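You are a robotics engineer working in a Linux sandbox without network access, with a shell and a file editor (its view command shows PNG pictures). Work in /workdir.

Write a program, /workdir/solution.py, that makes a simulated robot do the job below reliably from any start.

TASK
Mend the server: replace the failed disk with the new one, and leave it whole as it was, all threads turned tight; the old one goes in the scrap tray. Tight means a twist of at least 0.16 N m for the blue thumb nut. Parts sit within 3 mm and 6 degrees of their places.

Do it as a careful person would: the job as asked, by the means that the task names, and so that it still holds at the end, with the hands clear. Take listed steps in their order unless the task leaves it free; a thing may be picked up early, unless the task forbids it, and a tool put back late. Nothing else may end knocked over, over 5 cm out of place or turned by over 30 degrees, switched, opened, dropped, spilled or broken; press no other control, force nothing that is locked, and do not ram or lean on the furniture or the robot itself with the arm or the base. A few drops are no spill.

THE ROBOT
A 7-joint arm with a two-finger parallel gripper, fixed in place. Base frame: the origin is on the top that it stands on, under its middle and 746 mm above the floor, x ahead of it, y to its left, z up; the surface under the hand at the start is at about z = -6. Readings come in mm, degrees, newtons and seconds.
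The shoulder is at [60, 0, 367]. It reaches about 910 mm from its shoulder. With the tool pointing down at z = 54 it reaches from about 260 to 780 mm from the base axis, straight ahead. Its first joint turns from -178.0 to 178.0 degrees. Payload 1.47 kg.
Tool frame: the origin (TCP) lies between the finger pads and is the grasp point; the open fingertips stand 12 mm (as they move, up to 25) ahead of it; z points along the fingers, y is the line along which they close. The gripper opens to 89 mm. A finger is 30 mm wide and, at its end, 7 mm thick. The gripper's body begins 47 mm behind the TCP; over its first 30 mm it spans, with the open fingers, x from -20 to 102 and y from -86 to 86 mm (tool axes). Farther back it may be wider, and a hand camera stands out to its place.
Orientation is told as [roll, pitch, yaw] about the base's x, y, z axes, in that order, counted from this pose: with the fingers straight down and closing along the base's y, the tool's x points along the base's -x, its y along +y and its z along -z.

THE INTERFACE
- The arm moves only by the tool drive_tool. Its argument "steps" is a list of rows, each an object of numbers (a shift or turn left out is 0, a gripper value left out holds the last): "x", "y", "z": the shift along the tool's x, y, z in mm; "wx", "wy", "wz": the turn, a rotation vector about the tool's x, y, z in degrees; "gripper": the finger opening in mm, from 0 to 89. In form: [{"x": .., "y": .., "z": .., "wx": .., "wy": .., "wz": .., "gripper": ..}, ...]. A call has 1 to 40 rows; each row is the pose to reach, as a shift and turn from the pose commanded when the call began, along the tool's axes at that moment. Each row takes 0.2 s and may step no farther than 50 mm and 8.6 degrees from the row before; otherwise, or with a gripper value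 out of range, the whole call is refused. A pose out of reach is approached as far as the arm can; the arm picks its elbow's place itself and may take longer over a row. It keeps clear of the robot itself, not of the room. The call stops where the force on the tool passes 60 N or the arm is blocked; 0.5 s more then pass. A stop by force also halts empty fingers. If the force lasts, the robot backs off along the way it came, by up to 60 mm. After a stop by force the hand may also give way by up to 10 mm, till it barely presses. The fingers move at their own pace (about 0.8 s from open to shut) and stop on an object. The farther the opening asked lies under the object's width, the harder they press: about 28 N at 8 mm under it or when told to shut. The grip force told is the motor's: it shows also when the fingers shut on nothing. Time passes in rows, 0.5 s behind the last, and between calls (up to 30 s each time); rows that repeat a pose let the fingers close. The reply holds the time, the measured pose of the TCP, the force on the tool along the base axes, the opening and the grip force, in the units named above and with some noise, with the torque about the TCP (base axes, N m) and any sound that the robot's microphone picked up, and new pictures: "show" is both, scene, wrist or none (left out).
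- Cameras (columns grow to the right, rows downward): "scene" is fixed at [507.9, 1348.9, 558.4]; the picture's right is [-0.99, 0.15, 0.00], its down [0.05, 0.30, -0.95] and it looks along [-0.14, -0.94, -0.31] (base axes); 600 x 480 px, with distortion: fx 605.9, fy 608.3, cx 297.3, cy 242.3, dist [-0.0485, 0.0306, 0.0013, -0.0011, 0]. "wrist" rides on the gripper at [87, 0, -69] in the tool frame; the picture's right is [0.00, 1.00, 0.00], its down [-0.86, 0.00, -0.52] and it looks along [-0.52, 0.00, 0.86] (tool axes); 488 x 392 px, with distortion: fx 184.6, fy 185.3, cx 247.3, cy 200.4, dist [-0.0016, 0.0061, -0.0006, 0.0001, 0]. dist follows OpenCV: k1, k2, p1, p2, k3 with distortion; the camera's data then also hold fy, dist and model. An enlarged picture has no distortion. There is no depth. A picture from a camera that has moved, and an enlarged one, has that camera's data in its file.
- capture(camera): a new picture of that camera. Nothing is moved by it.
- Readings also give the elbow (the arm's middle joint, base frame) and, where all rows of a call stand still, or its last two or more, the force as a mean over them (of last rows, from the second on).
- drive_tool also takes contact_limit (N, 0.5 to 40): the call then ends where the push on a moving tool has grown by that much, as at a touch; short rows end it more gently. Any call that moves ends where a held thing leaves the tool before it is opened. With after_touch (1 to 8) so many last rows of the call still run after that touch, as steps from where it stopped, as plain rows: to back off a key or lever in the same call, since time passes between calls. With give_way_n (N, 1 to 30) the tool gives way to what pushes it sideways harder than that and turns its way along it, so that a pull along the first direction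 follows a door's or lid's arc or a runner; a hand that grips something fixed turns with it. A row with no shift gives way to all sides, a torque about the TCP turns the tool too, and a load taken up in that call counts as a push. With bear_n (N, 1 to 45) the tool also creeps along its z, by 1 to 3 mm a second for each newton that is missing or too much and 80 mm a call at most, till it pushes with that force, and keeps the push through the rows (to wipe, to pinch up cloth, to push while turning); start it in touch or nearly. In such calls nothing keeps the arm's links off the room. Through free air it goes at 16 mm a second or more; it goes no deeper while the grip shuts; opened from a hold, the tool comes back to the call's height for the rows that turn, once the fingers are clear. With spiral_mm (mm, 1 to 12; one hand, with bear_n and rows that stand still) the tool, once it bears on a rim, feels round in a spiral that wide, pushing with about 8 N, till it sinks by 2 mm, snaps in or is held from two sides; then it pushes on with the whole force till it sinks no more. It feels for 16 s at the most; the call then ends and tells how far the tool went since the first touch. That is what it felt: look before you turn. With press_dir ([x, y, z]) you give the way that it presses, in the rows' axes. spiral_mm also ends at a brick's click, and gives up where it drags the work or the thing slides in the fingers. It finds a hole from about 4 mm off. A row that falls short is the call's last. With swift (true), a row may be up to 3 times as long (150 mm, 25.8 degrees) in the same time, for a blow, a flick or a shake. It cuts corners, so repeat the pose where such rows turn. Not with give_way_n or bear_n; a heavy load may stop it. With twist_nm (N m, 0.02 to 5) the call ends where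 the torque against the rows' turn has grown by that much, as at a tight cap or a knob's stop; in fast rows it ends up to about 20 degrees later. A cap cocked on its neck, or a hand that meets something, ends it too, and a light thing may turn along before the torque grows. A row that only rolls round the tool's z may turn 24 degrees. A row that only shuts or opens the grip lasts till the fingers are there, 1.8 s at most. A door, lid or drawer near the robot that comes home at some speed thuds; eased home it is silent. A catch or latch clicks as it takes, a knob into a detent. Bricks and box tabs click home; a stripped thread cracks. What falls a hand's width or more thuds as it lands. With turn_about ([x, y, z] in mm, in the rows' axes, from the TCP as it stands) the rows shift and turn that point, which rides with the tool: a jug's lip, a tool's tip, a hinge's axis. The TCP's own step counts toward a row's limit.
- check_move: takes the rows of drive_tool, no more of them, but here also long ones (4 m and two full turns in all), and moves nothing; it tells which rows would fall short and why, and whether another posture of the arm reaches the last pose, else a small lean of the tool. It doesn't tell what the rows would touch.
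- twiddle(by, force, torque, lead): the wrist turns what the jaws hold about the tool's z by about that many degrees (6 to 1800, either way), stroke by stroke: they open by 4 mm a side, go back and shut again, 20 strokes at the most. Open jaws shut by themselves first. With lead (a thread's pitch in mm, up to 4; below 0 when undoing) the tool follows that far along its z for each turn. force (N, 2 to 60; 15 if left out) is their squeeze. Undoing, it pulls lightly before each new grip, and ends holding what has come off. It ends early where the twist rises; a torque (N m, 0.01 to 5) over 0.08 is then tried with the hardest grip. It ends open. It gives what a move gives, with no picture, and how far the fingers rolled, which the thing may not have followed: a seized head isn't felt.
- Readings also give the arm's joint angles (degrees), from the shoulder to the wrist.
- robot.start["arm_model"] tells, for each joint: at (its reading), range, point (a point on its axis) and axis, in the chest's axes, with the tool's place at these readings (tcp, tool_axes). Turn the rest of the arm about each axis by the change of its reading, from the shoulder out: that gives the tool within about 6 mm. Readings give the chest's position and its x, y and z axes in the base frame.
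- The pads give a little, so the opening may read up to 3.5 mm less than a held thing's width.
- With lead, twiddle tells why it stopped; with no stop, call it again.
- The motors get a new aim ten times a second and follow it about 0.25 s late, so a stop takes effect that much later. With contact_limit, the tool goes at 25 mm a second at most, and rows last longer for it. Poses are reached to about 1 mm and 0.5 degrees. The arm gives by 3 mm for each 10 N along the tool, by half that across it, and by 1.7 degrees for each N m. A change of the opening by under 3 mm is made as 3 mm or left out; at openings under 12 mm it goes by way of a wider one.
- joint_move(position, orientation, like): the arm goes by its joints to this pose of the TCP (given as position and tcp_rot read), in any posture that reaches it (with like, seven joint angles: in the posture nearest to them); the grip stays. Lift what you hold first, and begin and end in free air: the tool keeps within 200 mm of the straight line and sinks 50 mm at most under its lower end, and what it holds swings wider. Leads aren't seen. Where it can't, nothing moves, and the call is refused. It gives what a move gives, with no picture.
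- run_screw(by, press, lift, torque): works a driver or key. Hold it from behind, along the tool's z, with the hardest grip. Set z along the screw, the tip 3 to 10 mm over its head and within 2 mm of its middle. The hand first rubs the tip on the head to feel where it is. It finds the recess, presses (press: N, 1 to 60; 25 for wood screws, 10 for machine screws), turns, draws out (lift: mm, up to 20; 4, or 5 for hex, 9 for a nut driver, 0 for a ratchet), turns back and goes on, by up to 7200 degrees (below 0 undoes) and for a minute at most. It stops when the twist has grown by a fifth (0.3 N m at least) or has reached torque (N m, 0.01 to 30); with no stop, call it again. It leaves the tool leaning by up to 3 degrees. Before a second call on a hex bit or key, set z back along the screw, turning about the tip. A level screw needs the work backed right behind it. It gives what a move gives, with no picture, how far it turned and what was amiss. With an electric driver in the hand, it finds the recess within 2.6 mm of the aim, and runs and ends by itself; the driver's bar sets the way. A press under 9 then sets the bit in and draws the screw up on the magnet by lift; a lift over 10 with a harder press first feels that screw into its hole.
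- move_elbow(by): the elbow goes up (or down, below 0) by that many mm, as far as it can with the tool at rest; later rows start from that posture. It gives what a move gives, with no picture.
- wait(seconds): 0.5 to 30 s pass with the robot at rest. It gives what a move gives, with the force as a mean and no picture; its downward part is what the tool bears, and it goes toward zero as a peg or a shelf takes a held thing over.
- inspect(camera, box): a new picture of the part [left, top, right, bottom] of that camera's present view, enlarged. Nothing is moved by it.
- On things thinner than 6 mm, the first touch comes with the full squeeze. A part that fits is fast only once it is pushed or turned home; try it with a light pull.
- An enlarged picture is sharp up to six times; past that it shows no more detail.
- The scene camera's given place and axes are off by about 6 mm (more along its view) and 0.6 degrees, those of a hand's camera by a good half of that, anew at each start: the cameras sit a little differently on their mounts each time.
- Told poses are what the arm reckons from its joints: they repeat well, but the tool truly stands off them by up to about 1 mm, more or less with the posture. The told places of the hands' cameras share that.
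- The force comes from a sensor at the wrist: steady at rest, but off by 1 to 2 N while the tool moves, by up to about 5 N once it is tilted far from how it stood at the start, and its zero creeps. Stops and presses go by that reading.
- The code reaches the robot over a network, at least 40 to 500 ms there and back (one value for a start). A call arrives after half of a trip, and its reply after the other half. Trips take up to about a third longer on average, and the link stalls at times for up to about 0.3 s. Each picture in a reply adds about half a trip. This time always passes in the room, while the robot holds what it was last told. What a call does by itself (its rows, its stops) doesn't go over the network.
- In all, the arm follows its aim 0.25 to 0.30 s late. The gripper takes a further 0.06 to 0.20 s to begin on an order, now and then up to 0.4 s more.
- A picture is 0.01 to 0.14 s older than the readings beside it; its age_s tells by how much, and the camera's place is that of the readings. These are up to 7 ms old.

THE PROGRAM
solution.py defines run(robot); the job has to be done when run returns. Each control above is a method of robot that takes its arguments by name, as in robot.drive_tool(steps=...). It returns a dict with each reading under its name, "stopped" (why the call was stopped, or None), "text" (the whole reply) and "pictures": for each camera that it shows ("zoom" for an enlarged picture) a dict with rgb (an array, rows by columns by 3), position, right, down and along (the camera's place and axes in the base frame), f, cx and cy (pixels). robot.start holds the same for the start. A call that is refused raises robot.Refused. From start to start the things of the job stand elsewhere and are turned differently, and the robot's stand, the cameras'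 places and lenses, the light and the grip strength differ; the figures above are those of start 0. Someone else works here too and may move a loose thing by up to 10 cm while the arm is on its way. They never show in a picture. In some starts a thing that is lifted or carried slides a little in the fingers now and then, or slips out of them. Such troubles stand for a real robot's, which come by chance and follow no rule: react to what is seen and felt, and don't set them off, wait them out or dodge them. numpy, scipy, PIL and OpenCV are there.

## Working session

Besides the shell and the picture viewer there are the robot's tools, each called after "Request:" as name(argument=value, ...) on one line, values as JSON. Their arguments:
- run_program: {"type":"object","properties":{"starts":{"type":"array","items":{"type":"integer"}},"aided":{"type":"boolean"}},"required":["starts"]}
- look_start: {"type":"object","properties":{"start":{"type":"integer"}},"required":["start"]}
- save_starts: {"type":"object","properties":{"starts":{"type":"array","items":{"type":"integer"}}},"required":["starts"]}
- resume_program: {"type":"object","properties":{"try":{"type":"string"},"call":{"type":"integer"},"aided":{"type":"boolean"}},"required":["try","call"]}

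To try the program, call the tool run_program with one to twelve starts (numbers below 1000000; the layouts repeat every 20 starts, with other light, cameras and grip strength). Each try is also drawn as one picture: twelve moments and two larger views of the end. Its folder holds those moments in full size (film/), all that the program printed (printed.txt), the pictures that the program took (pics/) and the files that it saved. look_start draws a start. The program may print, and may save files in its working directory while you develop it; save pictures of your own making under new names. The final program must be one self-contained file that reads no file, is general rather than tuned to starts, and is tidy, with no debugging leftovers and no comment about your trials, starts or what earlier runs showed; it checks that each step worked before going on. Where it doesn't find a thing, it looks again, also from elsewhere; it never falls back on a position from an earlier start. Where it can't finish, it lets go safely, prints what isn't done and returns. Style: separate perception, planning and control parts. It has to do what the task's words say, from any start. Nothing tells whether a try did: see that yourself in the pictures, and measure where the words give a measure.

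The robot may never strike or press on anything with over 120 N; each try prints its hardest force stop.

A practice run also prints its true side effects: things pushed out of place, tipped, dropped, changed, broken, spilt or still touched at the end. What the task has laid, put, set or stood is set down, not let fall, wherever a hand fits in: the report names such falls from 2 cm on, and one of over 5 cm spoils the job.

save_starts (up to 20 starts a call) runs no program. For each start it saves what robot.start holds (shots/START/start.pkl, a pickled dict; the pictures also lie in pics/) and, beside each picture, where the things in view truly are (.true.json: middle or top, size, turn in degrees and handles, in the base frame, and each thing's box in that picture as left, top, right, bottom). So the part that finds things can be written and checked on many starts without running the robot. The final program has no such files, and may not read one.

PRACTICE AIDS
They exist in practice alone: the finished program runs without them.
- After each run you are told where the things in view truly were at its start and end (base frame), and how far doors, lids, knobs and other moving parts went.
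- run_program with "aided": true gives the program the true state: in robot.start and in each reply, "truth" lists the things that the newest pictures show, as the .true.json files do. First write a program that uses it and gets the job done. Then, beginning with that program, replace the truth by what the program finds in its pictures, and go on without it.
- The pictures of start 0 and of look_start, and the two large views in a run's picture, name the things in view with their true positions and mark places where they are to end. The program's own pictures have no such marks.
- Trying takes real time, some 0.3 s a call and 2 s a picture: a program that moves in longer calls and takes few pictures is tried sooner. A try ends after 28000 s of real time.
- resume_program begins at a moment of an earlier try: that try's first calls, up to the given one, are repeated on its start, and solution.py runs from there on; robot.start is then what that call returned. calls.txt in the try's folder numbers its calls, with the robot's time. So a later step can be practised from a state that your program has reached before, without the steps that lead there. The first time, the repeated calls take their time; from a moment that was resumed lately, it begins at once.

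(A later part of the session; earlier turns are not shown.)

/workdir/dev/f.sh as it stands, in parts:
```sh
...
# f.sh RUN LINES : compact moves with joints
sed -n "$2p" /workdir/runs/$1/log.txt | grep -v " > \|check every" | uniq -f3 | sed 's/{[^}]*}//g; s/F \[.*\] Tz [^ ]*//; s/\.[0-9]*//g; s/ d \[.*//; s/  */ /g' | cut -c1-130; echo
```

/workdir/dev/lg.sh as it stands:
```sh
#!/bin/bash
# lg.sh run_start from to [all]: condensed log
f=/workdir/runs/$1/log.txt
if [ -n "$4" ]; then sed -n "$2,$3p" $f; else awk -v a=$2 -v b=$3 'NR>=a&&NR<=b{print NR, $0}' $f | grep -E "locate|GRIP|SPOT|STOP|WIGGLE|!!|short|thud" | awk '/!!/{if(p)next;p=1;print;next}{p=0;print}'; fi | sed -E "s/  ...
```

Request:
run_program(starts=[44,47,53,35,31,27,55,56,57,58,59,60])

```text
start 44: the program ran to its end; ended at 1017 s after 588 calls; force stops 0; side effects: none; picture: runs/035_start44/film.png
truly, at the start (base frame, mm): silver hood middle [401.0, -303.0, 128.0], turned -59.0 degrees; new disk middle [462.0, -442.0, 57.0], turned -59.0 degrees; blue thumb nut middle [371.0, -254.0, 159.0], turned -59.0 degrees; blue thumb nut middle [431.0, -353.0, 159.0], turned -59.0 degrees; scrap tray top [525.0, -526.0, 7.0], turned -59.0 degrees; server leaflet middle [638.0, -137.0, 130.0], turned -53.0 degrees; server case middle [401.0, -303.0, 83.0], turned -59.0 degrees; small green work tray middle [410.0, -298.0, 14.0], turned -59.0 degrees
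truly, at the end (base frame, mm): silver hood middle [401.0, -303.0, 127.0], turned -59.0 degrees; blue thumb nut middle [371.0, -254.0, 159.0], turned -172.0 degrees; blue thumb nut middle [431.0, -353.0, 159.0], turned 132.0 degrees; failed disk middle [519.0, -530.0, 11.0], turned -148.0 degrees; scrap tray top [525.0, -526.0, 7.0], turned -59.0 degrees; server case middle [401.0, -303.0, 83.0], turned -59.0 degrees; small green work tray middle [410.0, -298.0, 14.0], turned -59.0 degrees; server leaflet middle [638.0, -137.0, 130.0], turned -53.0 degrees; scrap tray middle [525.0, -526.0, 18.0], turned -59.0 degrees
The server is mended.
t 1017.4

start 47: the program ran to its end; ended at 972 s after 566 calls; force stops 0; side effects: none; picture: runs/035_start47/film.png
truly, at the start (base frame, mm): silver hood middle [304.0, -399.0, 126.0], turned -82.0 degrees; new disk middle [306.0, -551.0, 56.0], turned -82.0 degrees; blue thumb nut middle [296.0, -342.0, 158.0], turned -39.0 degrees; blue thumb nut middle [312.0, -457.0, 159.0], turned -106.0 degrees; scrap tray top [331.0, -653.0, 6.0], turned -82.0 degrees; server case middle [304.0, -399.0, 82.0], turned -82.0 degrees; small green work tray middle [314.0, -398.0, 13.0], turned -82.0 degrees
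truly, at the end (base frame, mm): silver hood middle [304.0, -399.0, 126.0], turned -82.0 degrees; blue thumb nut middle [295.0, -341.0, 157.0], turned 65.0 degrees; blue thumb nut middle [312.0, -456.0, 157.0], turned 65.0 degrees; failed disk middle [327.0, -652.0, 9.0], turned -175.0 degrees; server case middle [304.0, -399.0, 82.0], turned -82.0 degrees; small green work tray middle [314.0, -398.0, 13.0], turned -82.0 degrees; scrap tray middle [330.0, -653.0, 17.0], turned -82.0 degrees; server leaflet middle [628.0, -433.0, 128.0], turned -79.0 degrees
The server is mended.
t 972.3

start 53: the program ran to its end; ended at 1371 s after 682 calls; force stops 0; side effects: none; picture: runs/035_start53/film.png
truly, at the start (base frame, mm): silver hood middle [357.0, 388.0, 130.0], turned 11.0 degrees; new disk middle [508.0, 397.0, 59.0], turned 11.0 degrees; blue thumb nut middle [300.0, 377.0, 162.0], turned 94.0 degrees; blue thumb nut middle [414.0, 399.0, 162.0], turned 152.0 degrees; scrap tray top [609.0, 427.0, 9.0], turned 11.0 degrees; server case middle [357.0, 388.0, 86.0], turned 11.0 degrees; small green work tray middle [355.0, 398.0, 16.0], turned 11.0 degrees; server leaflet middle [412.0, 702.0, 132.0], turned 9.0 degrees
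truly, at the end (base frame, mm): silver hood middle [357.0, 389.0, 130.0], turned 10.0 degrees; blue thumb nut middle [300.0, 378.0, 161.0], turned -53.0 degrees; blue thumb nut middle [415.0, 399.0, 161.0], turned -95.0 degrees; failed disk middle [609.0, 425.0, 13.0], turned -89.0 degrees; scrap tray top [610.0, 428.0, 9.0], turned 11.0 degrees; server case middle [357.0, 389.0, 86.0], turned 10.0 degrees; small green work tray middle [355.0, 399.0, 16.0], turned 11.0 degrees; server leaflet middle [412.0, 702.0, 132.0], turned 9.0 degrees; scrap tray middle [610.0, 428.0, 20.0], turned 11.0 degrees
Trouble: the views of the hood disagree.
Trouble: stopped in row 22: the held thing left the tool.
Trouble: stopped in row 6: the held thing left the tool.
Trouble: stopped in row 4: the held thing left the tool.
The server is mended.
t 1370.8

start 35: the program ran to its end; ended at 1254 s after 576 calls; force stops 0; side effects: none; picture: runs/035_start35/film.png
truly, at the start (base frame, mm): silver hood middle [520.0, -34.0, 127.0], turned -168.0 degrees; new disk middle [370.0, -47.0, 56.0], turned -168.0 degrees; blue thumb nut middle [577.0, -21.0, 158.0], turned -168.0 degrees; blue thumb nut middle [464.0, -47.0, 158.0], turned -62.0 degrees; scrap tray top [269.0, -79.0, 6.0], turned -168.0 degrees; server case middle [520.0, -34.0, 83.0], turned -168.0 degrees; scrap tray middle [269.0, -79.0, 17.0], turned -168.0 degrees; small green work tray middle [522.0, -44.0, 13.0], turned -168.0 degrees
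truly, at the end (base frame, mm): silver hood middle [521.0, -33.0, 127.0], turned -168.0 degrees; blue thumb nut middle [577.0, -22.0, 158.0], turned 90.0 degrees; blue thumb nut middle [464.0, -46.0, 158.0], turned -121.0 degrees; failed disk middle [271.0, -85.0, 10.0], turned -86.0 degrees; scrap tray top [270.0, -79.0, 6.0], turned -168.0 degrees; server case middle [520.0, -34.0, 83.0], turned -168.0 degrees; small green work tray middle [523.0, -44.0, 13.0], turned -168.0 degrees; server leaflet middle [550.0, -343.0, 129.0], turned -163.0 degrees; scrap tray middle [270.0, -79.0, 17.0], turned -168.0 degrees
The server is mended.
t 1253.3

start 31: the program ran to its end; ended at 1725 s after 803 calls; force stops 0; side effects: none; picture: runs/035_start31/film.png
truly, at the start (base frame, mm): silver hood middle [416.0, -225.0, 123.0], turned -176.0 degrees; new disk middle [265.0, -216.0, 52.0], turned -176.0 degrees; blue thumb nut middle [474.0, -221.0, 154.0], turned -176.0 degrees; blue thumb nut middle [358.0, -230.0, 154.0], turned -176.0 degrees; server case middle [416.0, -225.0, 78.0], turned -176.0 degrees; small green work tray middle [417.0, -235.0, 9.0], turned -176.0 degrees
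truly, at the end (base frame, mm): silver hood middle [416.0, -225.0, 122.0], turned -176.0 degrees; blue thumb nut middle [474.0, -222.0, 154.0], turned -70.0 degrees; blue thumb nut middle [358.0, -230.0, 154.0], turned -13.0 degrees; failed disk middle [162.0, -243.0, 6.0], turned -116.0 degrees; scrap tray top [162.0, -235.0, 2.0], turned -176.0 degrees; server case middle [416.0, -226.0, 78.0], turned -176.0 degrees; small green work tray middle [417.0, -236.0, 9.0], turned -176.0 degrees; server leaflet middle [463.0, -531.0, 125.0], turned -171.0 degrees; scrap tray middle [162.0, -235.0, 13.0], turned -176.0 degrees
Trouble: stopped in row 8: the held thing left the tool.
Trouble: stopped in row 5: the held thing left the tool.
Trouble: the second thumb nut does not sit in its place.
The server is mended.
t 1724.8

start 27: the program ran to its end; ended at 1190 s after 560 calls; force stops 0; side effects: none; picture: runs/035_start27/film.png
truly, at the start (base frame, mm): silver hood middle [304.0, -399.0, 126.0], turned -82.0 degrees; new disk middle [306.0, -551.0, 56.0], turned -82.0 degrees; blue thumb nut middle [296.0, -342.0, 158.0], turned -39.0 degrees; blue thumb nut middle [312.0, -457.0, 159.0], turned -106.0 degrees; scrap tray top [331.0, -653.0, 6.0], turned -82.0 degrees; server leaflet middle [628.0, -433.0, 128.0], turned -79.0 degrees; server case middle [304.0, -399.0, 82.0], turned -82.0 degrees
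truly, at the end (base frame, mm): silver hood middle [304.0, -399.0, 126.0], turned -82.0 degrees; blue thumb nut middle [296.0, -342.0, 157.0], turned 112.0 degrees; blue thumb nut middle [311.0, -457.0, 157.0], turned -98.0 degrees; failed disk middle [327.0, -654.0, 9.0], turned -161.0 degrees; scrap tray top [331.0, -653.0, 6.0], turned -82.0 degrees; server case middle [304.0, -399.0, 82.0], turned -82.0 degrees; small green work tray middle [314.0, -398.0, 13.0], turned -82.0 degrees; scrap tray middle [331.0, -653.0, 17.0], turned -82.0 degrees; server leaflet middle [628.0, -433.0, 128.0], turned -79.0 degrees
The server is mended.
t 1189.5

start 55: the program ran to its end; ended at 972 s after 571 calls; force stops 0; side effects: none; picture: runs/035_start55/film.png
truly, at the start (base frame, mm): silver hood middle [520.0, -34.0, 127.0], turned -168.0 degrees; new disk middle [370.0, -47.0, 56.0], turned -168.0 degrees; blue thumb nut middle [577.0, -21.0, 158.0], turned -168.0 degrees; blue thumb nut middle [464.0, -47.0, 158.0], turned -62.0 degrees; scrap tray top [269.0, -79.0, 6.0], turned -168.0 degrees; server case middle [520.0, -34.0, 83.0], turned -168.0 degrees; small green work tray middle [522.0, -44.0, 13.0], turned -168.0 degrees
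truly, at the end (base frame, mm): silver hood middle [520.0, -34.0, 127.0], turned -167.0 degrees; blue thumb nut middle [576.0, -21.0, 158.0], turned 126.0 degrees; blue thumb nut middle [463.0, -46.0, 158.0], turned -130.0 degrees; failed disk middle [270.0, -84.0, 10.0], turned -94.0 degrees; scrap tray top [269.0, -79.0, 6.0], turned -168.0 degrees; server case middle [520.0, -33.0, 83.0], turned -167.0 degrees; small green work tray middle [522.0, -44.0, 13.0], turned -168.0 degrees; server leaflet middle [550.0, -343.0, 129.0], turned -163.0 degrees; scrap tray middle [269.0, -79.0, 17.0], turned -168.0 degrees
The server is mended.
t 971.5

start 56: the program ran to its end; ended at 1153 s after 619 calls; force stops 0; side effects: none; picture: runs/035_start56/film.png
truly, at the start (base frame, mm): silver hood middle [480.0, -152.0, 127.0], turned 178.0 degrees; new disk middle [331.0, -126.0, 56.0], turned 178.0 degrees; blue thumb nut middle [538.0, -155.0, 158.0], turned 178.0 degrees; blue thumb nut middle [422.0, -150.0, 158.0], turned 178.0 degrees; scrap tray top [225.0, -131.0, 6.0], turned 178.0 degrees; server case middle [480.0, -152.0, 83.0], turned 178.0 degrees; small green work tray middle [479.0, -162.0, 13.0], turned 178.0 degrees
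truly, at the end (base frame, mm): silver hood middle [479.0, -152.0, 127.0], turned 178.0 degrees; blue thumb nut middle [538.0, -155.0, 158.0], turned -92.0 degrees; blue thumb nut middle [422.0, -150.0, 158.0], turned -43.0 degrees; failed disk middle [226.0, -140.0, 10.0], turned -91.0 degrees; scrap tray top [225.0, -131.0, 6.0], turned 177.0 degrees; server case middle [480.0, -152.0, 83.0], turned 177.0 degrees; small green work tray middle [479.0, -162.0, 13.0], turned 177.0 degrees; server leaflet middle [515.0, -461.0, 129.0], turned -179.0 degrees; scrap tray middle [225.0, -131.0, 17.0], turned 177.0 degrees
The server is mended.
t 1153.2

start 57: the program ran to its end; ended at 1328 s after 676 calls; force stops 0; side effects: none; picture: runs/035_start57/film.png
truly, at the start (base frame, mm): silver hood middle [420.0, -272.0, 127.0], turned 179.0 degrees; new disk middle [271.0, -250.0, 57.0], turned 179.0 degrees; blue thumb nut middle [478.0, -272.0, 159.0], turned 179.0 degrees; blue thumb nut middle [362.0, -271.0, 159.0], turned 179.0 degrees; server case middle [420.0, -272.0, 83.0], turned 179.0 degrees
truly, at the end (base frame, mm): silver hood middle [421.0, -270.0, 127.0], turned 179.0 degrees; blue thumb nut middle [479.0, -272.0, 159.0], turned 33.0 degrees; blue thumb nut middle [363.0, -270.0, 159.0], turned -40.0 degrees; failed disk middle [167.0, -268.0, 11.0], turned -170.0 degrees; scrap tray top [166.0, -259.0, 7.0], turned 179.0 degrees; server case middle [421.0, -271.0, 83.0], turned 179.0 degrees; small green work tray middle [421.0, -282.0, 14.0], turned 179.0 degrees; server leaflet middle [432.0, -585.0, 130.0], turned 176.0 degrees; scrap tray middle [166.0, -259.0, 18.0], turned 179.0 degrees
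Trouble: stopped in row 6: the held thing left the tool.
The server is mended.
t 1327.9

start 58: the program ran to its end; ended at 1126 s after 589 calls; force stops 0; side effects: none; picture: runs/035_start58/film.png
truly, at the start (base frame, mm): silver hood middle [230.0, -405.0, 129.0], turned 135.0 degrees; new disk middle [139.0, -284.0, 58.0], turned 135.0 degrees; blue thumb nut middle [271.0, -446.0, 161.0], turned -167.0 degrees; blue thumb nut middle [190.0, -363.0, 161.0], turned -111.0 degrees; scrap tray top [59.0, -216.0, 8.0], turned 135.0 degrees; server leaflet middle [22.0, -616.0, 131.0], turned 141.0 degrees
truly, at the end (base frame, mm): silver hood middle [230.0, -404.0, 128.0], turned 134.0 degrees; blue thumb nut middle [271.0, -446.0, 160.0], turned -117.0 degrees; blue thumb nut middle [190.0, -362.0, 160.0], turned 15.0 degrees; failed disk middle [53.0, -223.0, 12.0], turned 139.0 degrees; scrap tray top [59.0, -216.0, 8.0], turned 135.0 degrees; server case middle [230.0, -404.0, 84.0], turned 134.0 degrees; small green work tray middle [224.0, -411.0, 15.0], turned 135.0 degrees; server leaflet middle [22.0, -616.0, 131.0], turned 141.0 degrees; scrap tray middle [59.0, -216.0, 19.0], turned 135.0 degrees
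Trouble: stopped in row 18: the held thing left the tool.
The server is mended.
t 1125.5

start 59: the program ran to its end; ended at 1103 s after 563 calls; force stops 0; side effects: none; picture: runs/035_start59/film.png
truly, at the start (base frame, mm): silver hood middle [431.0, 185.0, 127.0], turned -122.0 degrees; new disk middle [335.0, 68.0, 56.0], turned -122.0 degrees; blue thumb nut middle [461.0, 235.0, 158.0], turned -122.0 degrees; blue thumb nut middle [400.0, 136.0, 158.0], turned -122.0 degrees; scrap tray top [288.0, -26.0, 6.0], turned -122.0 degrees
truly, at the end (base frame, mm): silver hood middle [430.0, 185.0, 126.0], turned -121.0 degrees; blue thumb nut middle [461.0, 235.0, 158.0], turned -8.0 degrees; blue thumb nut middle [400.0, 136.0, 158.0], turned 87.0 degrees; failed disk middle [292.0, -30.0, 10.0], turned -58.0 degrees; scrap tray top [287.0, -26.0, 6.0], turned -122.0 degrees; server case middle [430.0, 185.0, 82.0], turned -122.0 degrees; small green work tray middle [439.0, 180.0, 13.0], turned -122.0 degrees; scrap tray middle [287.0, -26.0, 17.0], turned -122.0 degrees; server leaflet middle [748.0, 102.0, 129.0], turned -118.0 degrees
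The server is mended.
t 1102.5

start 60: the program ran to its end; ended at 1044 s after 586 calls; force stops 0; side effects: none; picture: runs/035_start60/film.png
truly, at the start (base frame, mm): silver hood middle [389.0, 300.0, 124.0], turned -126.0 degrees; new disk middle [284.0, 191.0, 54.0], turned -126.0 degrees; blue thumb nut middle [423.0, 347.0, 157.0], turned 155.0 degrees; blue thumb nut middle [354.0, 253.0, 156.0], turned -91.0 degrees; scrap tray top [230.0, 100.0, 4.0], turned -126.0 degrees; server case middle [389.0, 300.0, 80.0], turned -126.0 degrees; scrap tray middle [230.0, 100.0, 15.0], turned -126.0 degrees; small green work tray middle [397.0, 294.0, 11.0], turned -126.0 degrees
truly, at the end (base frame, mm): silver hood middle [387.0, 300.0, 124.0], turned -126.0 degrees; blue thumb nut middle [422.0, 347.0, 155.0], turned 24.0 degrees; blue thumb nut middle [353.0, 253.0, 155.0], turned -149.0 degrees; failed disk middle [234.0, 94.0, 7.0], turned -116.0 degrees; scrap tray top [230.0, 100.0, 4.0], turned -126.0 degrees; server case middle [387.0, 300.0, 80.0], turned -126.0 degrees; small green work tray middle [396.0, 294.0, 11.0], turned -126.0 degrees; server leaflet middle [617.0, 139.0, 126.0], turned -128.0 degrees; scrap tray middle [230.0, 100.0, 15.0], turned -126.0 degrees
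The server is mended.
t 1043.7
```

```bash
cd /workdir; python3 dev/sum.py 035; for s in 44 35; do awk '/> press_home/{p=1} /> put_back/{p=0} p' runs/035_start$s/log.txt | sed 's/  */ /g; s/ j .* \(STOP\|snap\)/ \1/; s/ j [-0-9 ]*$//' | cut -c1-150; done
```

```text
== 035_start27 untwist 5 wig | snd pop:fai snap:new
   tq 8:[25,34,40] 3:[16,59,54] 3:[23,28,29] | weak v8:scrap =0.67 | slide v50:failed[1,0,0,0,0,-180]
== 035_start31 untwist 6 wig clamp  hood hood hood hood hood second second second second second second first  | snd thud:fan pop:fai snap:new
   tq 6:[21,28,29] 12:[14,13,30] 2:[39,47] 5:[23,37,43] | weak v8:scrap =0.73 v118:second=0.74 v119:second=0.75 | slide v26:hood[1,1,-9,0,-1,0] v60:failed[0,-1,-4,0,0,0] v107:hood[0,0,-5,0,0,0]
    L209 383.7s  park Trouble('stopped in row 8: the held thing left the tool') (fan de)
    L497 795.5s  lower_into Trouble('stopped in row 5: the held thing left the tool') (fan de)
    L708 1078.9s  check_seated Trouble('the second thumb nut does not sit in its place') (second)
== 035_start35 untwist 6 wig new di | snd pop:fai snap:new
   tq 5:[24,27,28] 5:[21,36,26] 3:[23,27,41] | weak v8:scrap =0.76 | slide v84:hood[0,0,-7,0,0,0]
== 035_start44 untwist 11 wig | snd pop:fai snap:new
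   tq 11:[18,23,26] 4:[12,24,25] 5:[19,28,27] | weak v8:scrap =0.71 | slide v50:failed[1,1,-9,0,0,0]
== 035_start47 untwist 4 wig | snd pop:fai snap:new
   tq 12:[23,23,32] 7:[24,26,33] 6:[23,31,29] | weak v8:scrap =0.66 | slide v68:clamp[0,0,-3,0,0,0]
== 035_start53 untwist 6 wig new di new di first  | snd thud:fir pop:fai snap:new
   tq 8:[24,30,29] 6:[23,28,36] 5:[32,23,37] | weak v15:scrap =0.68 v122:stud=0.73 v137:stud=0.74 | slide v106:hood[0,0,-4,0,0,0]
    L14 32.0s  calibrate_on Trouble('the views of the hood disagree') ()
    L94 187.7s  park Trouble('stopped in row 22: the held thing left the tool') (first )
    L401 623.6s  lift Trouble('stopped in row 6: the held thing left the tool') (new di)
    L640 890.5s  lower_into Trouble('stopped in row 4: the held thing left the tool') (second)
== 035_start55 untwist 2 wig | snd pop:fai snap:new
   tq 9:[25,25,37] 7:[22,28,39] 2:[35,32] | weak v8:scrap =0.76 
== 035_start56 untwist 2 wig | snd pop:fai snap:new
   tq 6:[28,17,26] 12:[12,6,9] 10:[26,12,38] 5:[24,30,35] | weak v8:scrap =0.73 v74:fan de=0.13 v75:fan de=0.11 
== 035_start57 untwist 7 wig new di first  | snd pop:fai snap:new thud:fan
   tq 5:[19,28,30] 12:[27,30,28] 5:[33,25,30] | weak v8:scrap =0.72 v76:fan de=0.34 | slide v59:newdi[0,0,-7,0,0,0] v95:fande[0,0,-6,0,0,0]
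    L446 631.7s  lower_into Trouble('stopped in row 6: the held thing left the tool') (fan de)
== 035_start58 untwist 3 wig | snd thud:hoo pop:fai snap:new
   tq 6:[22,26,29] 4:[26,17,29] 4:[21,33,30] | weak v8:scrap =0.73 | slide v61:failed[0,-1,-3,0,0,0] v95:hood[0,0,-3,0,0,0]
    L167 285.4s  park Trouble('stopped in row 18: the held thing left the tool') (hood)
== 035_start59 untwist 3 wig | snd pop:fai snap:new
   tq 6:[24,30,32] 5:[18,25,28] 9:[25,38,39] | weak v8:scrap =0.75 
== 035_start60 untwist 2 wig first  | snd pop:fai snap:new
   tq 7:[20,25,27] 12:[7,14,14] 5:[32,23,32] 4:[22,34,33] | weak v8:scrap =0.68 v8:new di=0.76 
 493.3 > press_home new disk
 495.4 send 3 {'x': 12.1, 'y': -0.7, 'z': 31.2} -> [ 12.8 0.6 212.4 -0.3 179.5] F [0.4, 0.4, 0.2] Tz -0.01 g 0.0
 496.4 send 2 {'z': 6.9} {'contact_limit': 8} -> [ 12.8 1.1 206.2 -0.2 179.6] F [0.3, 0.3, -0.1] Tz -0.01 g 0.0
 497.2 send 1 {'x': -0.4} -> [ 11.8 1.4 205.9 -0.2 179.6] F [0.6, 0.6, 0.1] Tz -0.01 g 0.0
 498.0 send 1 {'y': 0.3} -> [ 12.5 0.5 205.7 -0.2 179.9] F [0.4, 0.4, -0.1] Tz -0.01 g 0.0
 500.9 send 11 {'z': 55.0} {'contact_limit': 5} -> [ 12.3 0.7 150.1 -0.2 179.9] F [0.2, 0.5, -0.1] Tz -0.01 g 0.0
 502.4 send 9 {'z': 13.0} {'contact_limit': 4} -> [ 12.8 0.7 147.4 -0.2 179.9] F [0.3, 0.1, 0.7] Tz -0.01 g 0.0 STOP 5: touch 
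 503.2 send 1 {'z': 2.5} -> [ 12.9 0.7 147.3 -0.2 179.9] F [-0.2, 0.8, 3.9] Tz 0.0 g 0.0
 504.0 send 1 {'z': 2.5} -> [ 12.9 0.8 147.2 -0.2 179.7] F [-1.2, 1.8, 9.5] Tz -0.02 g 0.0
 504.8 send 1 {'x': -0.7, 'z': 2.5} -> [ 13. 0.8 147.2 -0.2 179.7] F [-2.8, 3.2, 13.8] Tz -0.02 g 0.0
 505.6 send 1 {'x': -1.3, 'z': 2.5} -> [ 13. 0.8 147.1 -0.2 179.6] F [-3.5, 3.8, 18.8] Tz -0.01 g 0.0
 506.5 send 1 {'x': -1.5, 'y': 0.4, 'z': 2.5} -> [ 12.9 0.8 147.1 -0.2 179.4] F [-3.2, 3.4, 21.6] Tz 0.0 g 0.0
 507.3 send 1 {'x': -1.3, 'y': 0.3, 'z': 2.5} -> [ 12. 0.1 146.1 -0.3 179.3] F [-4.7, 3.6, 25.2] Tz 0.0 g 0.0 snap
 508.7 send 4 {'x': 5.0, 'y': -1.1, 'z': -15.0} -> [ 11.5 0.1 146.7 -0.2 179.9] F [0.2, 0.5, -0.3] Tz -0.01 g 0.0
 511.3 send 10 {'x': -0.6, 'z': -48.6} {'contact_limit': 10} -> [ 11.8 1. 196.4 -0.3 179.7] F [0.4, 0.3, -0.2] Tz -0.02 g 0.0
 624.8 > press_home new disk
 628.8 send 3 {'x': -13.0, 'y': -0.3, 'z': 31.1} -> [-12.8 0.5 213. -0.1 179.8] F [0.1, 0.0, 0.2] Tz 0.0 g 0.0
 630.2 send 2 {'z': 6.9} {'contact_limit': 8} -> [-12.5 0.2 205.8 -0.1 179.8] F [0.0, 0.2, -0.1] Tz -0.01 g 0.0
 631.4 send 1 {'x': -0.4} -> [-12.4 0.3 205.9 -0.1 179.6] F [-0.2, 0.2, 0.0] Tz -0.01 g 0.0
 632.6 send 1 {'x': -0.4} -> [-14.2 0. 205.8 -0.1 179.8] F [0.2, 0.3, 0.1] Tz -0.01 g 0.0
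 633.9 send 1 {'x': 0.8} -> [-12.5 0.4 206.8 -0.1 179.8] F [0.0, 0.2, 0.1] Tz -0.01 g 0.0
 637.1 send 11 {'z': 55.0} {'contact_limit': 5} -> [-12.7 0.9 151.9 -0.1 179.8] F [0.0, 0.3, -0.2] Tz 0.0 g 0.0
 639.1 send 9 {'z': 13.0} {'contact_limit': 4} -> [-12.2 0.8 147.5 -0.1 179.8] F [0.0, 0.1, 0.5] Tz 0.01 g 0.0 STOP 5: touch 
 640.3 send 1 {'z': 2.5} -> [-11.3 0. 147.5 -0.1 179.9] F [-0.4, 0.6, 5.3] Tz -0.02 g 0.0
 641.6 send 1 {'z': 2.5} -> [-11.2 0.2 147.4 -0.1 179.8] F [-1.1, 0.5, 8.9] Tz -0.01 g 0.0
 642.8 send 1 {'z': 2.5} -> [-11.1 0.1 147.4 -0.1 179.9] F [-2.9, 0.8, 13.3] Tz -0.02 g 0.0
 644.0 send 1 {'x': -0.8, 'y': -0.4, 'z': 2.5} -> [-11. 0.1 147.3 -0.1 179.8] F [-4.4, 0.4, 19.1] Tz 0.01 g 0.0
 645.3 send 1 {'x': -1.2, 'y': -0.4, 'z': 2.5} -> [-11. 0.2 147.2 -0.1 179.7] F [-5.1, 0.0, 22.5] Tz 0.02 g 0.0
 646.6 send 1 {'x': -1.5, 'z': 2.5} -> [-11.8 0.8 146. -0.1 179.3] F [-5.0, -0.1, 25.6] Tz 0.04 g 0.0 snap
 648.4 send 4 {'x': 3.9, 'y': 1.5, 'z': -15.0} -> [-12.9 0.1 146.8 -0.1 179.7] F [-0.2, 0.5, -0.3] Tz 0.0 g 0.0
 651.5 send 10 {'x': -0.9, 'y': 0.4, 'z': -48.5} {'contact_limit': 10} -> [-13.3 0.3 195.7 -0.1 179.7] F [-0.2, 0.4, 0.0] Tz -0.01 g 0.0
```

```bash
cd /workdir; dev/lg.sh 035_start31 575 720 | cut -c1-125 | sed 's/ j [-0-9 ]*//' | grep -v "server sup\|GRIP"; head -16 runs/035_start53/log.txt | sed 's/  */ /g' | cut -c1-170
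```

```text
582 901 among v100 fan deck sup 0.97 at [0 -0 131 -0 0 ] 0.2s
590 906 among v102 hood sup 0.99 at [179 -88 -0 -0 0] 0.4s
594 911 among v103 hood sup 0.99 at [179 -88 -0 -0 0] 0.4s
597 916 among v104 hood sup 1.00 at [179 -88 -0 -0 0] 0.4s
605 925 held v105 hood sup 1.00 at [178 -88 39 -0 0] 0.0s
611 933 held v106 hood sup 1.00 at [-0 -0 174 -0 0] 0.0s
618 946 send 1 {z: 3.0} {cl: 5} -> [1 -0 182 0 179] F [0, -0, -2] g 13STOP 1: touch 
619 951 send 1 {WIGGLE: 1.0} -> [0 -0 179 0 179] F [-1, 2, 2] g 13
621 953 send 8 {z: 11.0} {cl: 5} -> [0 -0 179 0 179] F [-0, -0, -2] g 13STOP 4: touch 
622 958 send 1 {WIGGLE: 1.0} -> [0 -0 179 0 179] F [0, -0, 0] g 13
624 959 send 8 {z: 11.0} {cl: 5} -> [0 -0 179 0 179] F [-0, -0, -2] g 13STOP 4: touch 
625 964 send 1 {WIGGLE: 1.0} -> [0 -0 179 0 179] F [-0, 0, 2] g 13
627 966 send 8 {z: 11.0} {cl: 5} -> [-0 -0 179 0 179] F [0, -0, -2] g 13STOP 3: touch 
628 971 send 1 {WIGGLE: 1.0} -> [0 -0 179 0 179] F [-0, 0, 2] g 13
632 973 held v107 hood sup 0.99 at [0 -1 99 0 0] 0.1s
638 982 send 8 {z: 11.5} {cl: 5} -> [0 -0 183 0 179] F [0, -0, -2] g 13STOP 4: touch 
639 987 send 1 {WIGGLE: 1.0} -> [0 -0 179 0 179] F [0, 0, 2] g 13
646 993 among v108 hood sup 1.00 at [0 -0 84 0 0] 0.6s
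651 995 among v109 hood sup 0.99 at [0 -0 84 0 0] 0.8s
653 998 locate v110 stud sup 1.00 at [58 0 -0 0 0 ] 0.0s
658 1002 among v111 second thumb nut sup 0.96 at [164 55 -0 0 0] 0.1s
663 1012 among v112 second thumb nut sup 1.00 at [164 56 -0 0 0] 0.1s
666 1016 among v113 second thumb nut sup 0.95 at [163 56 -0 0 0] 0.1s
674 1026 held v114 second thumb nut sup 1.00 at [163 55 39 0 0] 0.0s
680 1032 held v115 second thumb nut sup 0.99 at [58 -0 174 -0 0] 0.0s
683 1038 send 7 {z: 8.0} {cl: 5} -> [60 -0 186 -0 179] F [0, -0, 0] g 23STOP 7: touch 
684 1043 send 1 {WIGGLE: 1.0} -> [60 -1 186 -0 179] F [-0, -0, 3] g 23
686 1044 send 3 {x: -0, y: -1, z: 3.2} {cl: 5} -> [60 -0 186 -0 179] F [0, -0, -0] g 23STOP 3: tou
687 1049 send 1 {WIGGLE: 1.0} -> [60 -2 186 -0 179] F [-1, -0, 5] g 23
690 1053 send 6 {z: 7.5} {cl: 5} -> [60 -1 186 -0 179] F [-0, 0, 0] g 23STOP 4: touch 
691 1058 send 1 {WIGGLE: 1.0} -> [61 -2 186 -0 179] F [-1, -0, 5] g 23
693 1060 send 8 {x: -2, y: -2, z: 10, wx: 0, wy: -0.6} {cl: 5} -> [61 -2 186 -0 179] F [0, -0, 0] g 23
694 1065 send 1 {WIGGLE: 1.0} -> [61 -3 186 -0 179] F [-0, 0, 4] g 23
696 1067 send 8 {x: -2, y: -3, z: 10.9} {cl: 5} -> [61 -3 186 -0 179] F [0, -0, 0] g 23STOP 5: tou
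697 1072 send 1 {WIGGLE: 1.0} -> [62 -4 183 -0 179] F [2, -1, 3] g 23
706 1078 among v116 hood sup 0.97 at [0 0 84 -0 0 ] 0.5s
707 1078 among v117 second thumb nut sup 0.81 at [65 -9 157 0 4] 0.3s
708 1078 !! check_seated Trouble(the second thumb nut does not sit in its place)
716 1088 among v118 second thumb nut sup 0.74 at [67 -9 159 -0 18] 0.3s
 0.0 > find_server
 5.4 send 21 {'x': -97.8, 'y': -16.4, 'z': 8.1, 'wx': -32.2, 'wy': 17.3, 'wz': 120.0} -> [323.8 400. 339.9 56.8 150. ] F [0.5, -0.8, -0.8] Tz 0.04 g 88.8 j 42 -16 15 143 
 5.4 locate_hood v003 hood sup 0.94 at [354. 385.3 103.6 10.8 0.9] d [ 0.09 2.44 103.58 -0.95 0.06 0.37] 7.6s
 5.4 > calibrate_on
 12.1 send 16 {'x': -21.8, 'y': 32.7, 'z': 46.8, 'wx': -41.8, 'wy': -7.4, 'wz': 89.7} -> [353.3 385.1 288. -42.4 159.9] F [0.4, -0.5, -0.1] Tz 0.0 g 88.8 j 18 12 46 114 -
 12.1 locate_hood v004 hood sup 0.90 at [356.7 391.8 103.7 10.8 1.6] d [ 3.97 5.91 84.11 1.6 -0.19 -0.03] 2.9s
 18.2 send 16 {'x': -8.6, 'z': 23.5, 'wx': 15.7, 'wy': -15.7, 'wz': -89.0} -> [353.3 385.3 263.3 47.7 179.9] F [0.0, -0.2, -0.1] Tz 0.0 g 88.8 j 6 10 49 120 -10 54 12 
 18.2 locate_hood v005 hood sup 0.88 at [359.1 390.1 102.9 10.9 1.3] d [ 6.01 3.83 83.32 -1.26 -0.04 0.09] 3.0s
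 23.8 send 13 {'wz': -90.0} -> [353.9 385.1 263.1 137.7 179.8] F [0.3, -0.1, -0.2] Tz 0.01 g 88.8 j -4 13 59 120 -13 54 -75 
 23.8 locate_hood v006 hood sup 0.93 at [353.8 389.9 103.6 10.7 0.1] d [ 0.69 4.62 84.07 0.03 0.05 -0.06] 6.0s
 32.0 send 22 {'z': -70.0, 'wx': -33.1, 'wy': 16.5, 'wz': 123.4} -> [353.4 385.3 333.5 11.1 149.9] F [0.4, -0.7, -0.5] Tz 0.02 g 88.8 j 2 -17 55 135 -14 35 58 
 32.0 locate_hood v007 hood sup 0.94 at [353.5 389.6 104.1 10.9 0.4] d [ 0.39 4.31 84.48 0.33 -0.26 0.04] 1.5s
 32.0 calibrate [ 0.81 -0.81 11.42 0.67 0.07 -0.68] [357.05 388.72 91.82 0. 0. 11.49] 0.29766846970975186 0.3006201271326655
 32.0 !! calibrate_on Trouble('the views of the hood disagree')
 32.0 !! find_server Trouble('the views of the hood disagree')
 32.0 > recover
```

```bash
cd /workdir; sed -n '653p;666,697p' runs/035_start31/log.txt | grep -v " > \|^ *[0-9.]* *$" | sed 's/  */ /g; s/ j [-0-9 ]*//; s/contact_limit/cl/; s/ Tz [^ ]*//' | cut -c1-150; grep -h "calibrate \[" runs/0{22,28,34,35}_*/log.txt | awk '{print $NF}' | sort -n | awk '{printf "%.2f ",$1}'; echo; grep -H "calibrate \[" runs/0{22,28,34,35}_*/log.txt | awk '$NF>0.13' | sed 's/  */ /g' | cut -c1-170
```

```text
 998.5 locate v110 stud sup 1.00 at [58.3 0.7 -0. 0. 0. ] d [ 0.28 0.68 -0. -0. 0. 0. ] 0.0s
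 1016.6 locate_among v113 second thumb nut sup 0.95 at [163.8 56.1 -0.6 0. 0.3] d [-0.16 0.05 -0.09 0. -0. 0. ] 0.1s
 1020.1 send 9 {'z': 25.1} {'cl': 5} -> [164.5 55.3 26.1 -0.1 179.6] F [0.4, -0.1, -0.4] g 31.6
 1021.8 send 1 {'gripper': 12.5} -> [164.5 55.3 25.8 -0.1 179.6] F [0.2, -0.4, -0.4] g 23.2
 1023.5 send 4 {'z': -10.0} {'cl': 6} -> [164.1 55.4 35.8 -0.1 179.6] F [0.3, -0.4, -0.7] g 23.2
 1026.0 send 7 {'z': -30.4} {'cl': 10} -> [164.2 55.4 66.2 -0.1 179.6] F [0.5, -0.3, -0.6] g 23.2
 1026.0 locate_held v114 second thumb nut sup 1.00 at [163.5 55.2 39.4 0. 0.1] d [-0.46 -0.09 -0.24 0.12 -0.11 -0. ] 0.0s
 1029.0 send 7 {'z': -148.6} -> [164.2 54.7 215.3 -0.1 179.6] F [0.2, -0.3, -0.6] g 23.2
 1031.2 send 6 {'x': -105.0, 'y': 54.9} -> [ 59.8 -0.3 214.8 -0.1 179.6] F [0.5, -0.3, -0.6] g 23.2
 1032.7 send 3 {'z': 13.4} {'cl': 8} -> [ 59.1 0. 201.4 -0.1 179.8] F [0.2, -0.4, -0.3] g 23.2
 1032.7 locate_held v115 second thumb nut sup 0.99 at [ 58.4 -0.2 174.6 -0. 0.3] d [-0.08 0.01 -0.05 0.07 0.09 -0. ] 0.0s
 1034.4 send 1 {'z': 7.9} -> [ 59.6 -0.3 193.8 -0.1 179.7] F [0.4, -0.3, -0.5] g 23.2
 1035.6 send 1 {'z': 2.8} {'cl': 6} -> [ 59.3 -0.1 191.1 -0.1 179.8] F [0.3, -0.3, -0.7] g 23.2
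 1038.1 send 7 {'z': 8.0} {'cl': 5} -> [ 60.2 -0.5 186. -0.1 179.8] F [0.5, -0.2, 0.3] g 23.2STOP 7: touch 
 1043.1 send 1 {'WIGGLE': 1.0} -> [ 60.3 -1. 186. -0. 179.8] F [-0.3, -0.9, 3.0] g 23.2
 1044.9 send 3 {'x': -0.9, 'y': -1.3, 'z': 3.2} {'cl': 5} -> [ 60.3 -0.9 186. -0. 179.6] F [0.3, -0.2, -0.1] g 23.2STOP 3: touch 
 1049.9 send 1 {'WIGGLE': 1.0} -> [ 60.8 -2.2 186.2 -0.2 179.7] F [-1.2, -0.5, 5.1] g 23.2
 1051.7 send 4 {'x': -1.4, 'y': -2.4, 'z': 3.4} {'cl': 5} -> [ 60.8 -2.1 186.2 -0.2 179.5] F [1.3, -2.4, 8.1] g 23.2
 1053.5 send 6 {'z': 7.5} {'cl': 5} -> [ 60.7 -1.9 186.2 -0.3 179.5] F [-0.1, 0.1, 0.2] g 23.2STOP 4: touch 
 1058.4 send 1 {'WIGGLE': 1.0} -> [ 61.7 -2.4 186.1 -0. 179.2] F [-1.1, -0.4, 5.1] g 23.2
 1060.1 send 8 {'x': -2.4, 'y': -2.7, 'z': 10.8, 'wx': 0.3, 'wy': -0.6} {'cl': 5} -> [ 61.8 -2.4 186. -0.5 179.5] F [0.0, -0.3, 0.2] g 23.2STOP 4: tou
 1065.1 send 1 {'WIGGLE': 1.0} -> [ 61.9 -3.6 186.2 -0.2 179.6] F [-0.7, 0.0, 4.7] g 23.2
 1067.0 send 8 {'x': -2.6, 'y': -3.9, 'z': 10.9} {'cl': 5} -> [ 61.7 -3.6 186.3 -0.3 179.3] F [0.0, -0.2, 0.0] g 23.2STOP 5: touch 
 1072.0 send 1 {'WIGGLE': 1.0} -> [ 62.8 -4.9 183.1 -0.1 179.6] F [2.0, -1.6, 3.7] g 23.2
0.09 0.09 0.09 0.10 0.10 0.10 0.11 0.11 0.11 0.11 0.11 0.12 0.12 0.12 0.12 0.12 0.12 0.12 0.12 0.12 0.13 0.13 0.13 0.13 0.13 0.13 0.13 0.13 0.14 0.14 0.14 0.14 0.14 0.15 0.16 0.16 0.16 0.16 0.16 0.16 0.16 0.17 0.18 0.19 0.21 0.23 0.28 0.28 0.30 
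runs/022_start21/log.txt: 29.4 calibrate [-2.08 -5.86 5.91 -0.2 0.17 -0.59] [ 399.98 -338.82 82.27 0. 0. -76.15] 0.20081284699742252 0.16063303818937402
runs/022_start22/log.txt: 28.3 calibrate [ 1.01 -0.79 7.01 -0.09 0.11 0.21] [ 500.12 -158.38 90.37 0. 0. 0.59] 0.43087276150499243 0.16604238738676608
runs/022_start25/log.txt: 32.4 calibrate [ 2.51 -0.32 2.69 -0.03 -0.23 -0. ] [ 538.14 -180.7 86.16 0. 0. 8.67] 0.16598585284751582 0.13495900428876295
runs/022_start29/log.txt: 30.9 calibrate [-0.75 -0.57 4.24 0.26 0.11 0.17] [ 395.11 -268.4 89.2 0. 0. -0.6 ] 0.22338246664766595 0.13334588421954294
runs/028_start33/log.txt: 29.7 calibrate [ 3. -0.33 4.2 0.43 -0.18 0.35] [356.78 388.9 91.32 0. 0. 10.62] 0.6124816800128836 0.2061830231270904
runs/028_start34/log.txt: 28.6 calibrate [ 1.86 1.87 5.74 0.03 0.1 -0.12] [304.02 371.06 86.21 0. 0. 40.05] 0.3198776589159534 0.13989654949623637
runs/028_start36/log.txt: 34.6 calibrate [ 0.54 3.09 9.84 1.09 -0.24 -0.28] [ 479.62 -151.46 88.55 0. 0. -2.25] 0.8820294618210012 0.2313279480768259
runs/028_start38/log.txt: 30.4 calibrate [-1.54 -1.16 -1.11 0.01 -0.42 -0.27] [ 229.33 -404.06 89.23 0. 0. -45.35] 0.35430425476933763 0.16376576752919264
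runs/028_start39/log.txt: 33.2 calibrate [ 0.99 0.46 -0.29 0.15 -0.25 -0.33] [430.74 185.6 87.83 0. 0. 58.46] 0.4067701873298444 0.18211044235385887
runs/028_start42/log.txt: 31.2 calibrate [-0.34 -2.88 0.04 0.23 0.12 -0.15] [ 500.09 -157.21 90.87 0. 0. 0.96] 0.4634879101449623 0.1647375352228271
runs/034_start45/log.txt: 36.2 calibrate [ 2.7 0.16 -2.5 0.16 -0.35 -0.1 ] [ 539.79 -179.44 85.81 0. 0. 8.75] 0.32353054959131733 0.1553149843562504
runs/034_start47/log.txt: 29.3 calibrate [-4.23 1.8 1.02 0.37 0.29 -0.11] [ 304.29 -399.39 86.95 0. 0. -81.59] 0.17177790440187687 0.13743979503529555
runs/034_start48/log.txt: 38.5 calibrate [-1.31 1.05 5.95 0.64 0.16 -0.51] [ 435.35 -274.64 87.73 0. 0. -59.28] 0.20812136585705496 0.15548209363377813
runs/034_start50/log.txt: 32.1 calibrate [ 0.4 -2.04 3.81 0.26 0.12 -0.51] [ 497.12 -175.72 85.44 0. 0. 7.25] 0.6614679311826741 0.15797589674241175
runs/034_start51/log.txt: 30.2 calibrate [ 2.75 0.41 -4.27 0.28 0. 0.13] [ 415.34 -225.53 83.18 0. 0. 4.29] 0.17162004428496538 0.13121823196446408
runs/034_start52/log.txt: 30.2 calibrate [-2.94 0.58 -4.08 0.1 -0.38 0.44] [514.15 -73.51 84.78 0. 0. 7.96] 0.2393302925762867 0.145154384015297
runs/034_start53/log.txt: 32.5 calibrate [ 0.73 -1.15 11.79 0.62 0.1 -0.87] [357.01 388.58 91.42 0. 0. 11.68] 0.28282104161368865 0.28207076412785825
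runs/035_start31/log.txt: 36.1 calibrate [ 1.08 0.65 4.04 0.23 -0.26 0.27] [ 416.7 -225.87 82.55 0. 0. 4.02] 0.21114397692963585 0.13858388909933378
runs/035_start44/log.txt: 32.1 calibrate [-1.59 1.21 0.95 -0.33 -0.01 -0.08] [ 401.16 -303.15 88.22 0. 0. -58.42] 0.1101217978709544 0.1327595335960634
runs/035_start53/log.txt: 32.0 calibrate [ 0.81 -0.81 11.42 0.67 0.07 -0.68] [357.05 388.72 91.82 0. 0. 11.49] 0.29766846970975186 0.3006201271326655
runs/035_start53/log.txt: 71.4 calibrate [ 0.65 -0.13 10.18 0.71 0.06 -0.79] [356.87 388.66 93.18 0. 0. 11.57] 0.25847392715617096 0.2781013817689749
runs/035_start56/log.txt: 34.1 calibrate [ 1.24 -1.13 -1.66 -0.01 -0.05 -0.02] [ 479.94 -152.84 87.37 0. 0. -2.5 ] 0.04491877075940603 0.13556461656198782
runs/035_start57/log.txt: 34.0 calibrate [ 0.4 0.12 -1.6 -0.04 -0.4 -0.67] [ 420.52 -271.31 88.69 0. 0. -0.47] 0.5390321623047416 0.16440055767587317
runs/035_start59/log.txt: 29.4 calibrate [ 0.75 -0.08 -1.55 0.06 0.02 -0.18] [430.1 185.36 87.23 0. 0. 58.29] 0.1700544954401097 0.1360688837534071
runs/035_start60/log.txt: 28.7 calibrate [ 1.84 -2.91 -10.79 -0.1 -0.1 0.32] [388.91 298.89 85.31 0. 0. 53.82] 0.22571374020159676 0.19164125241025767
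```

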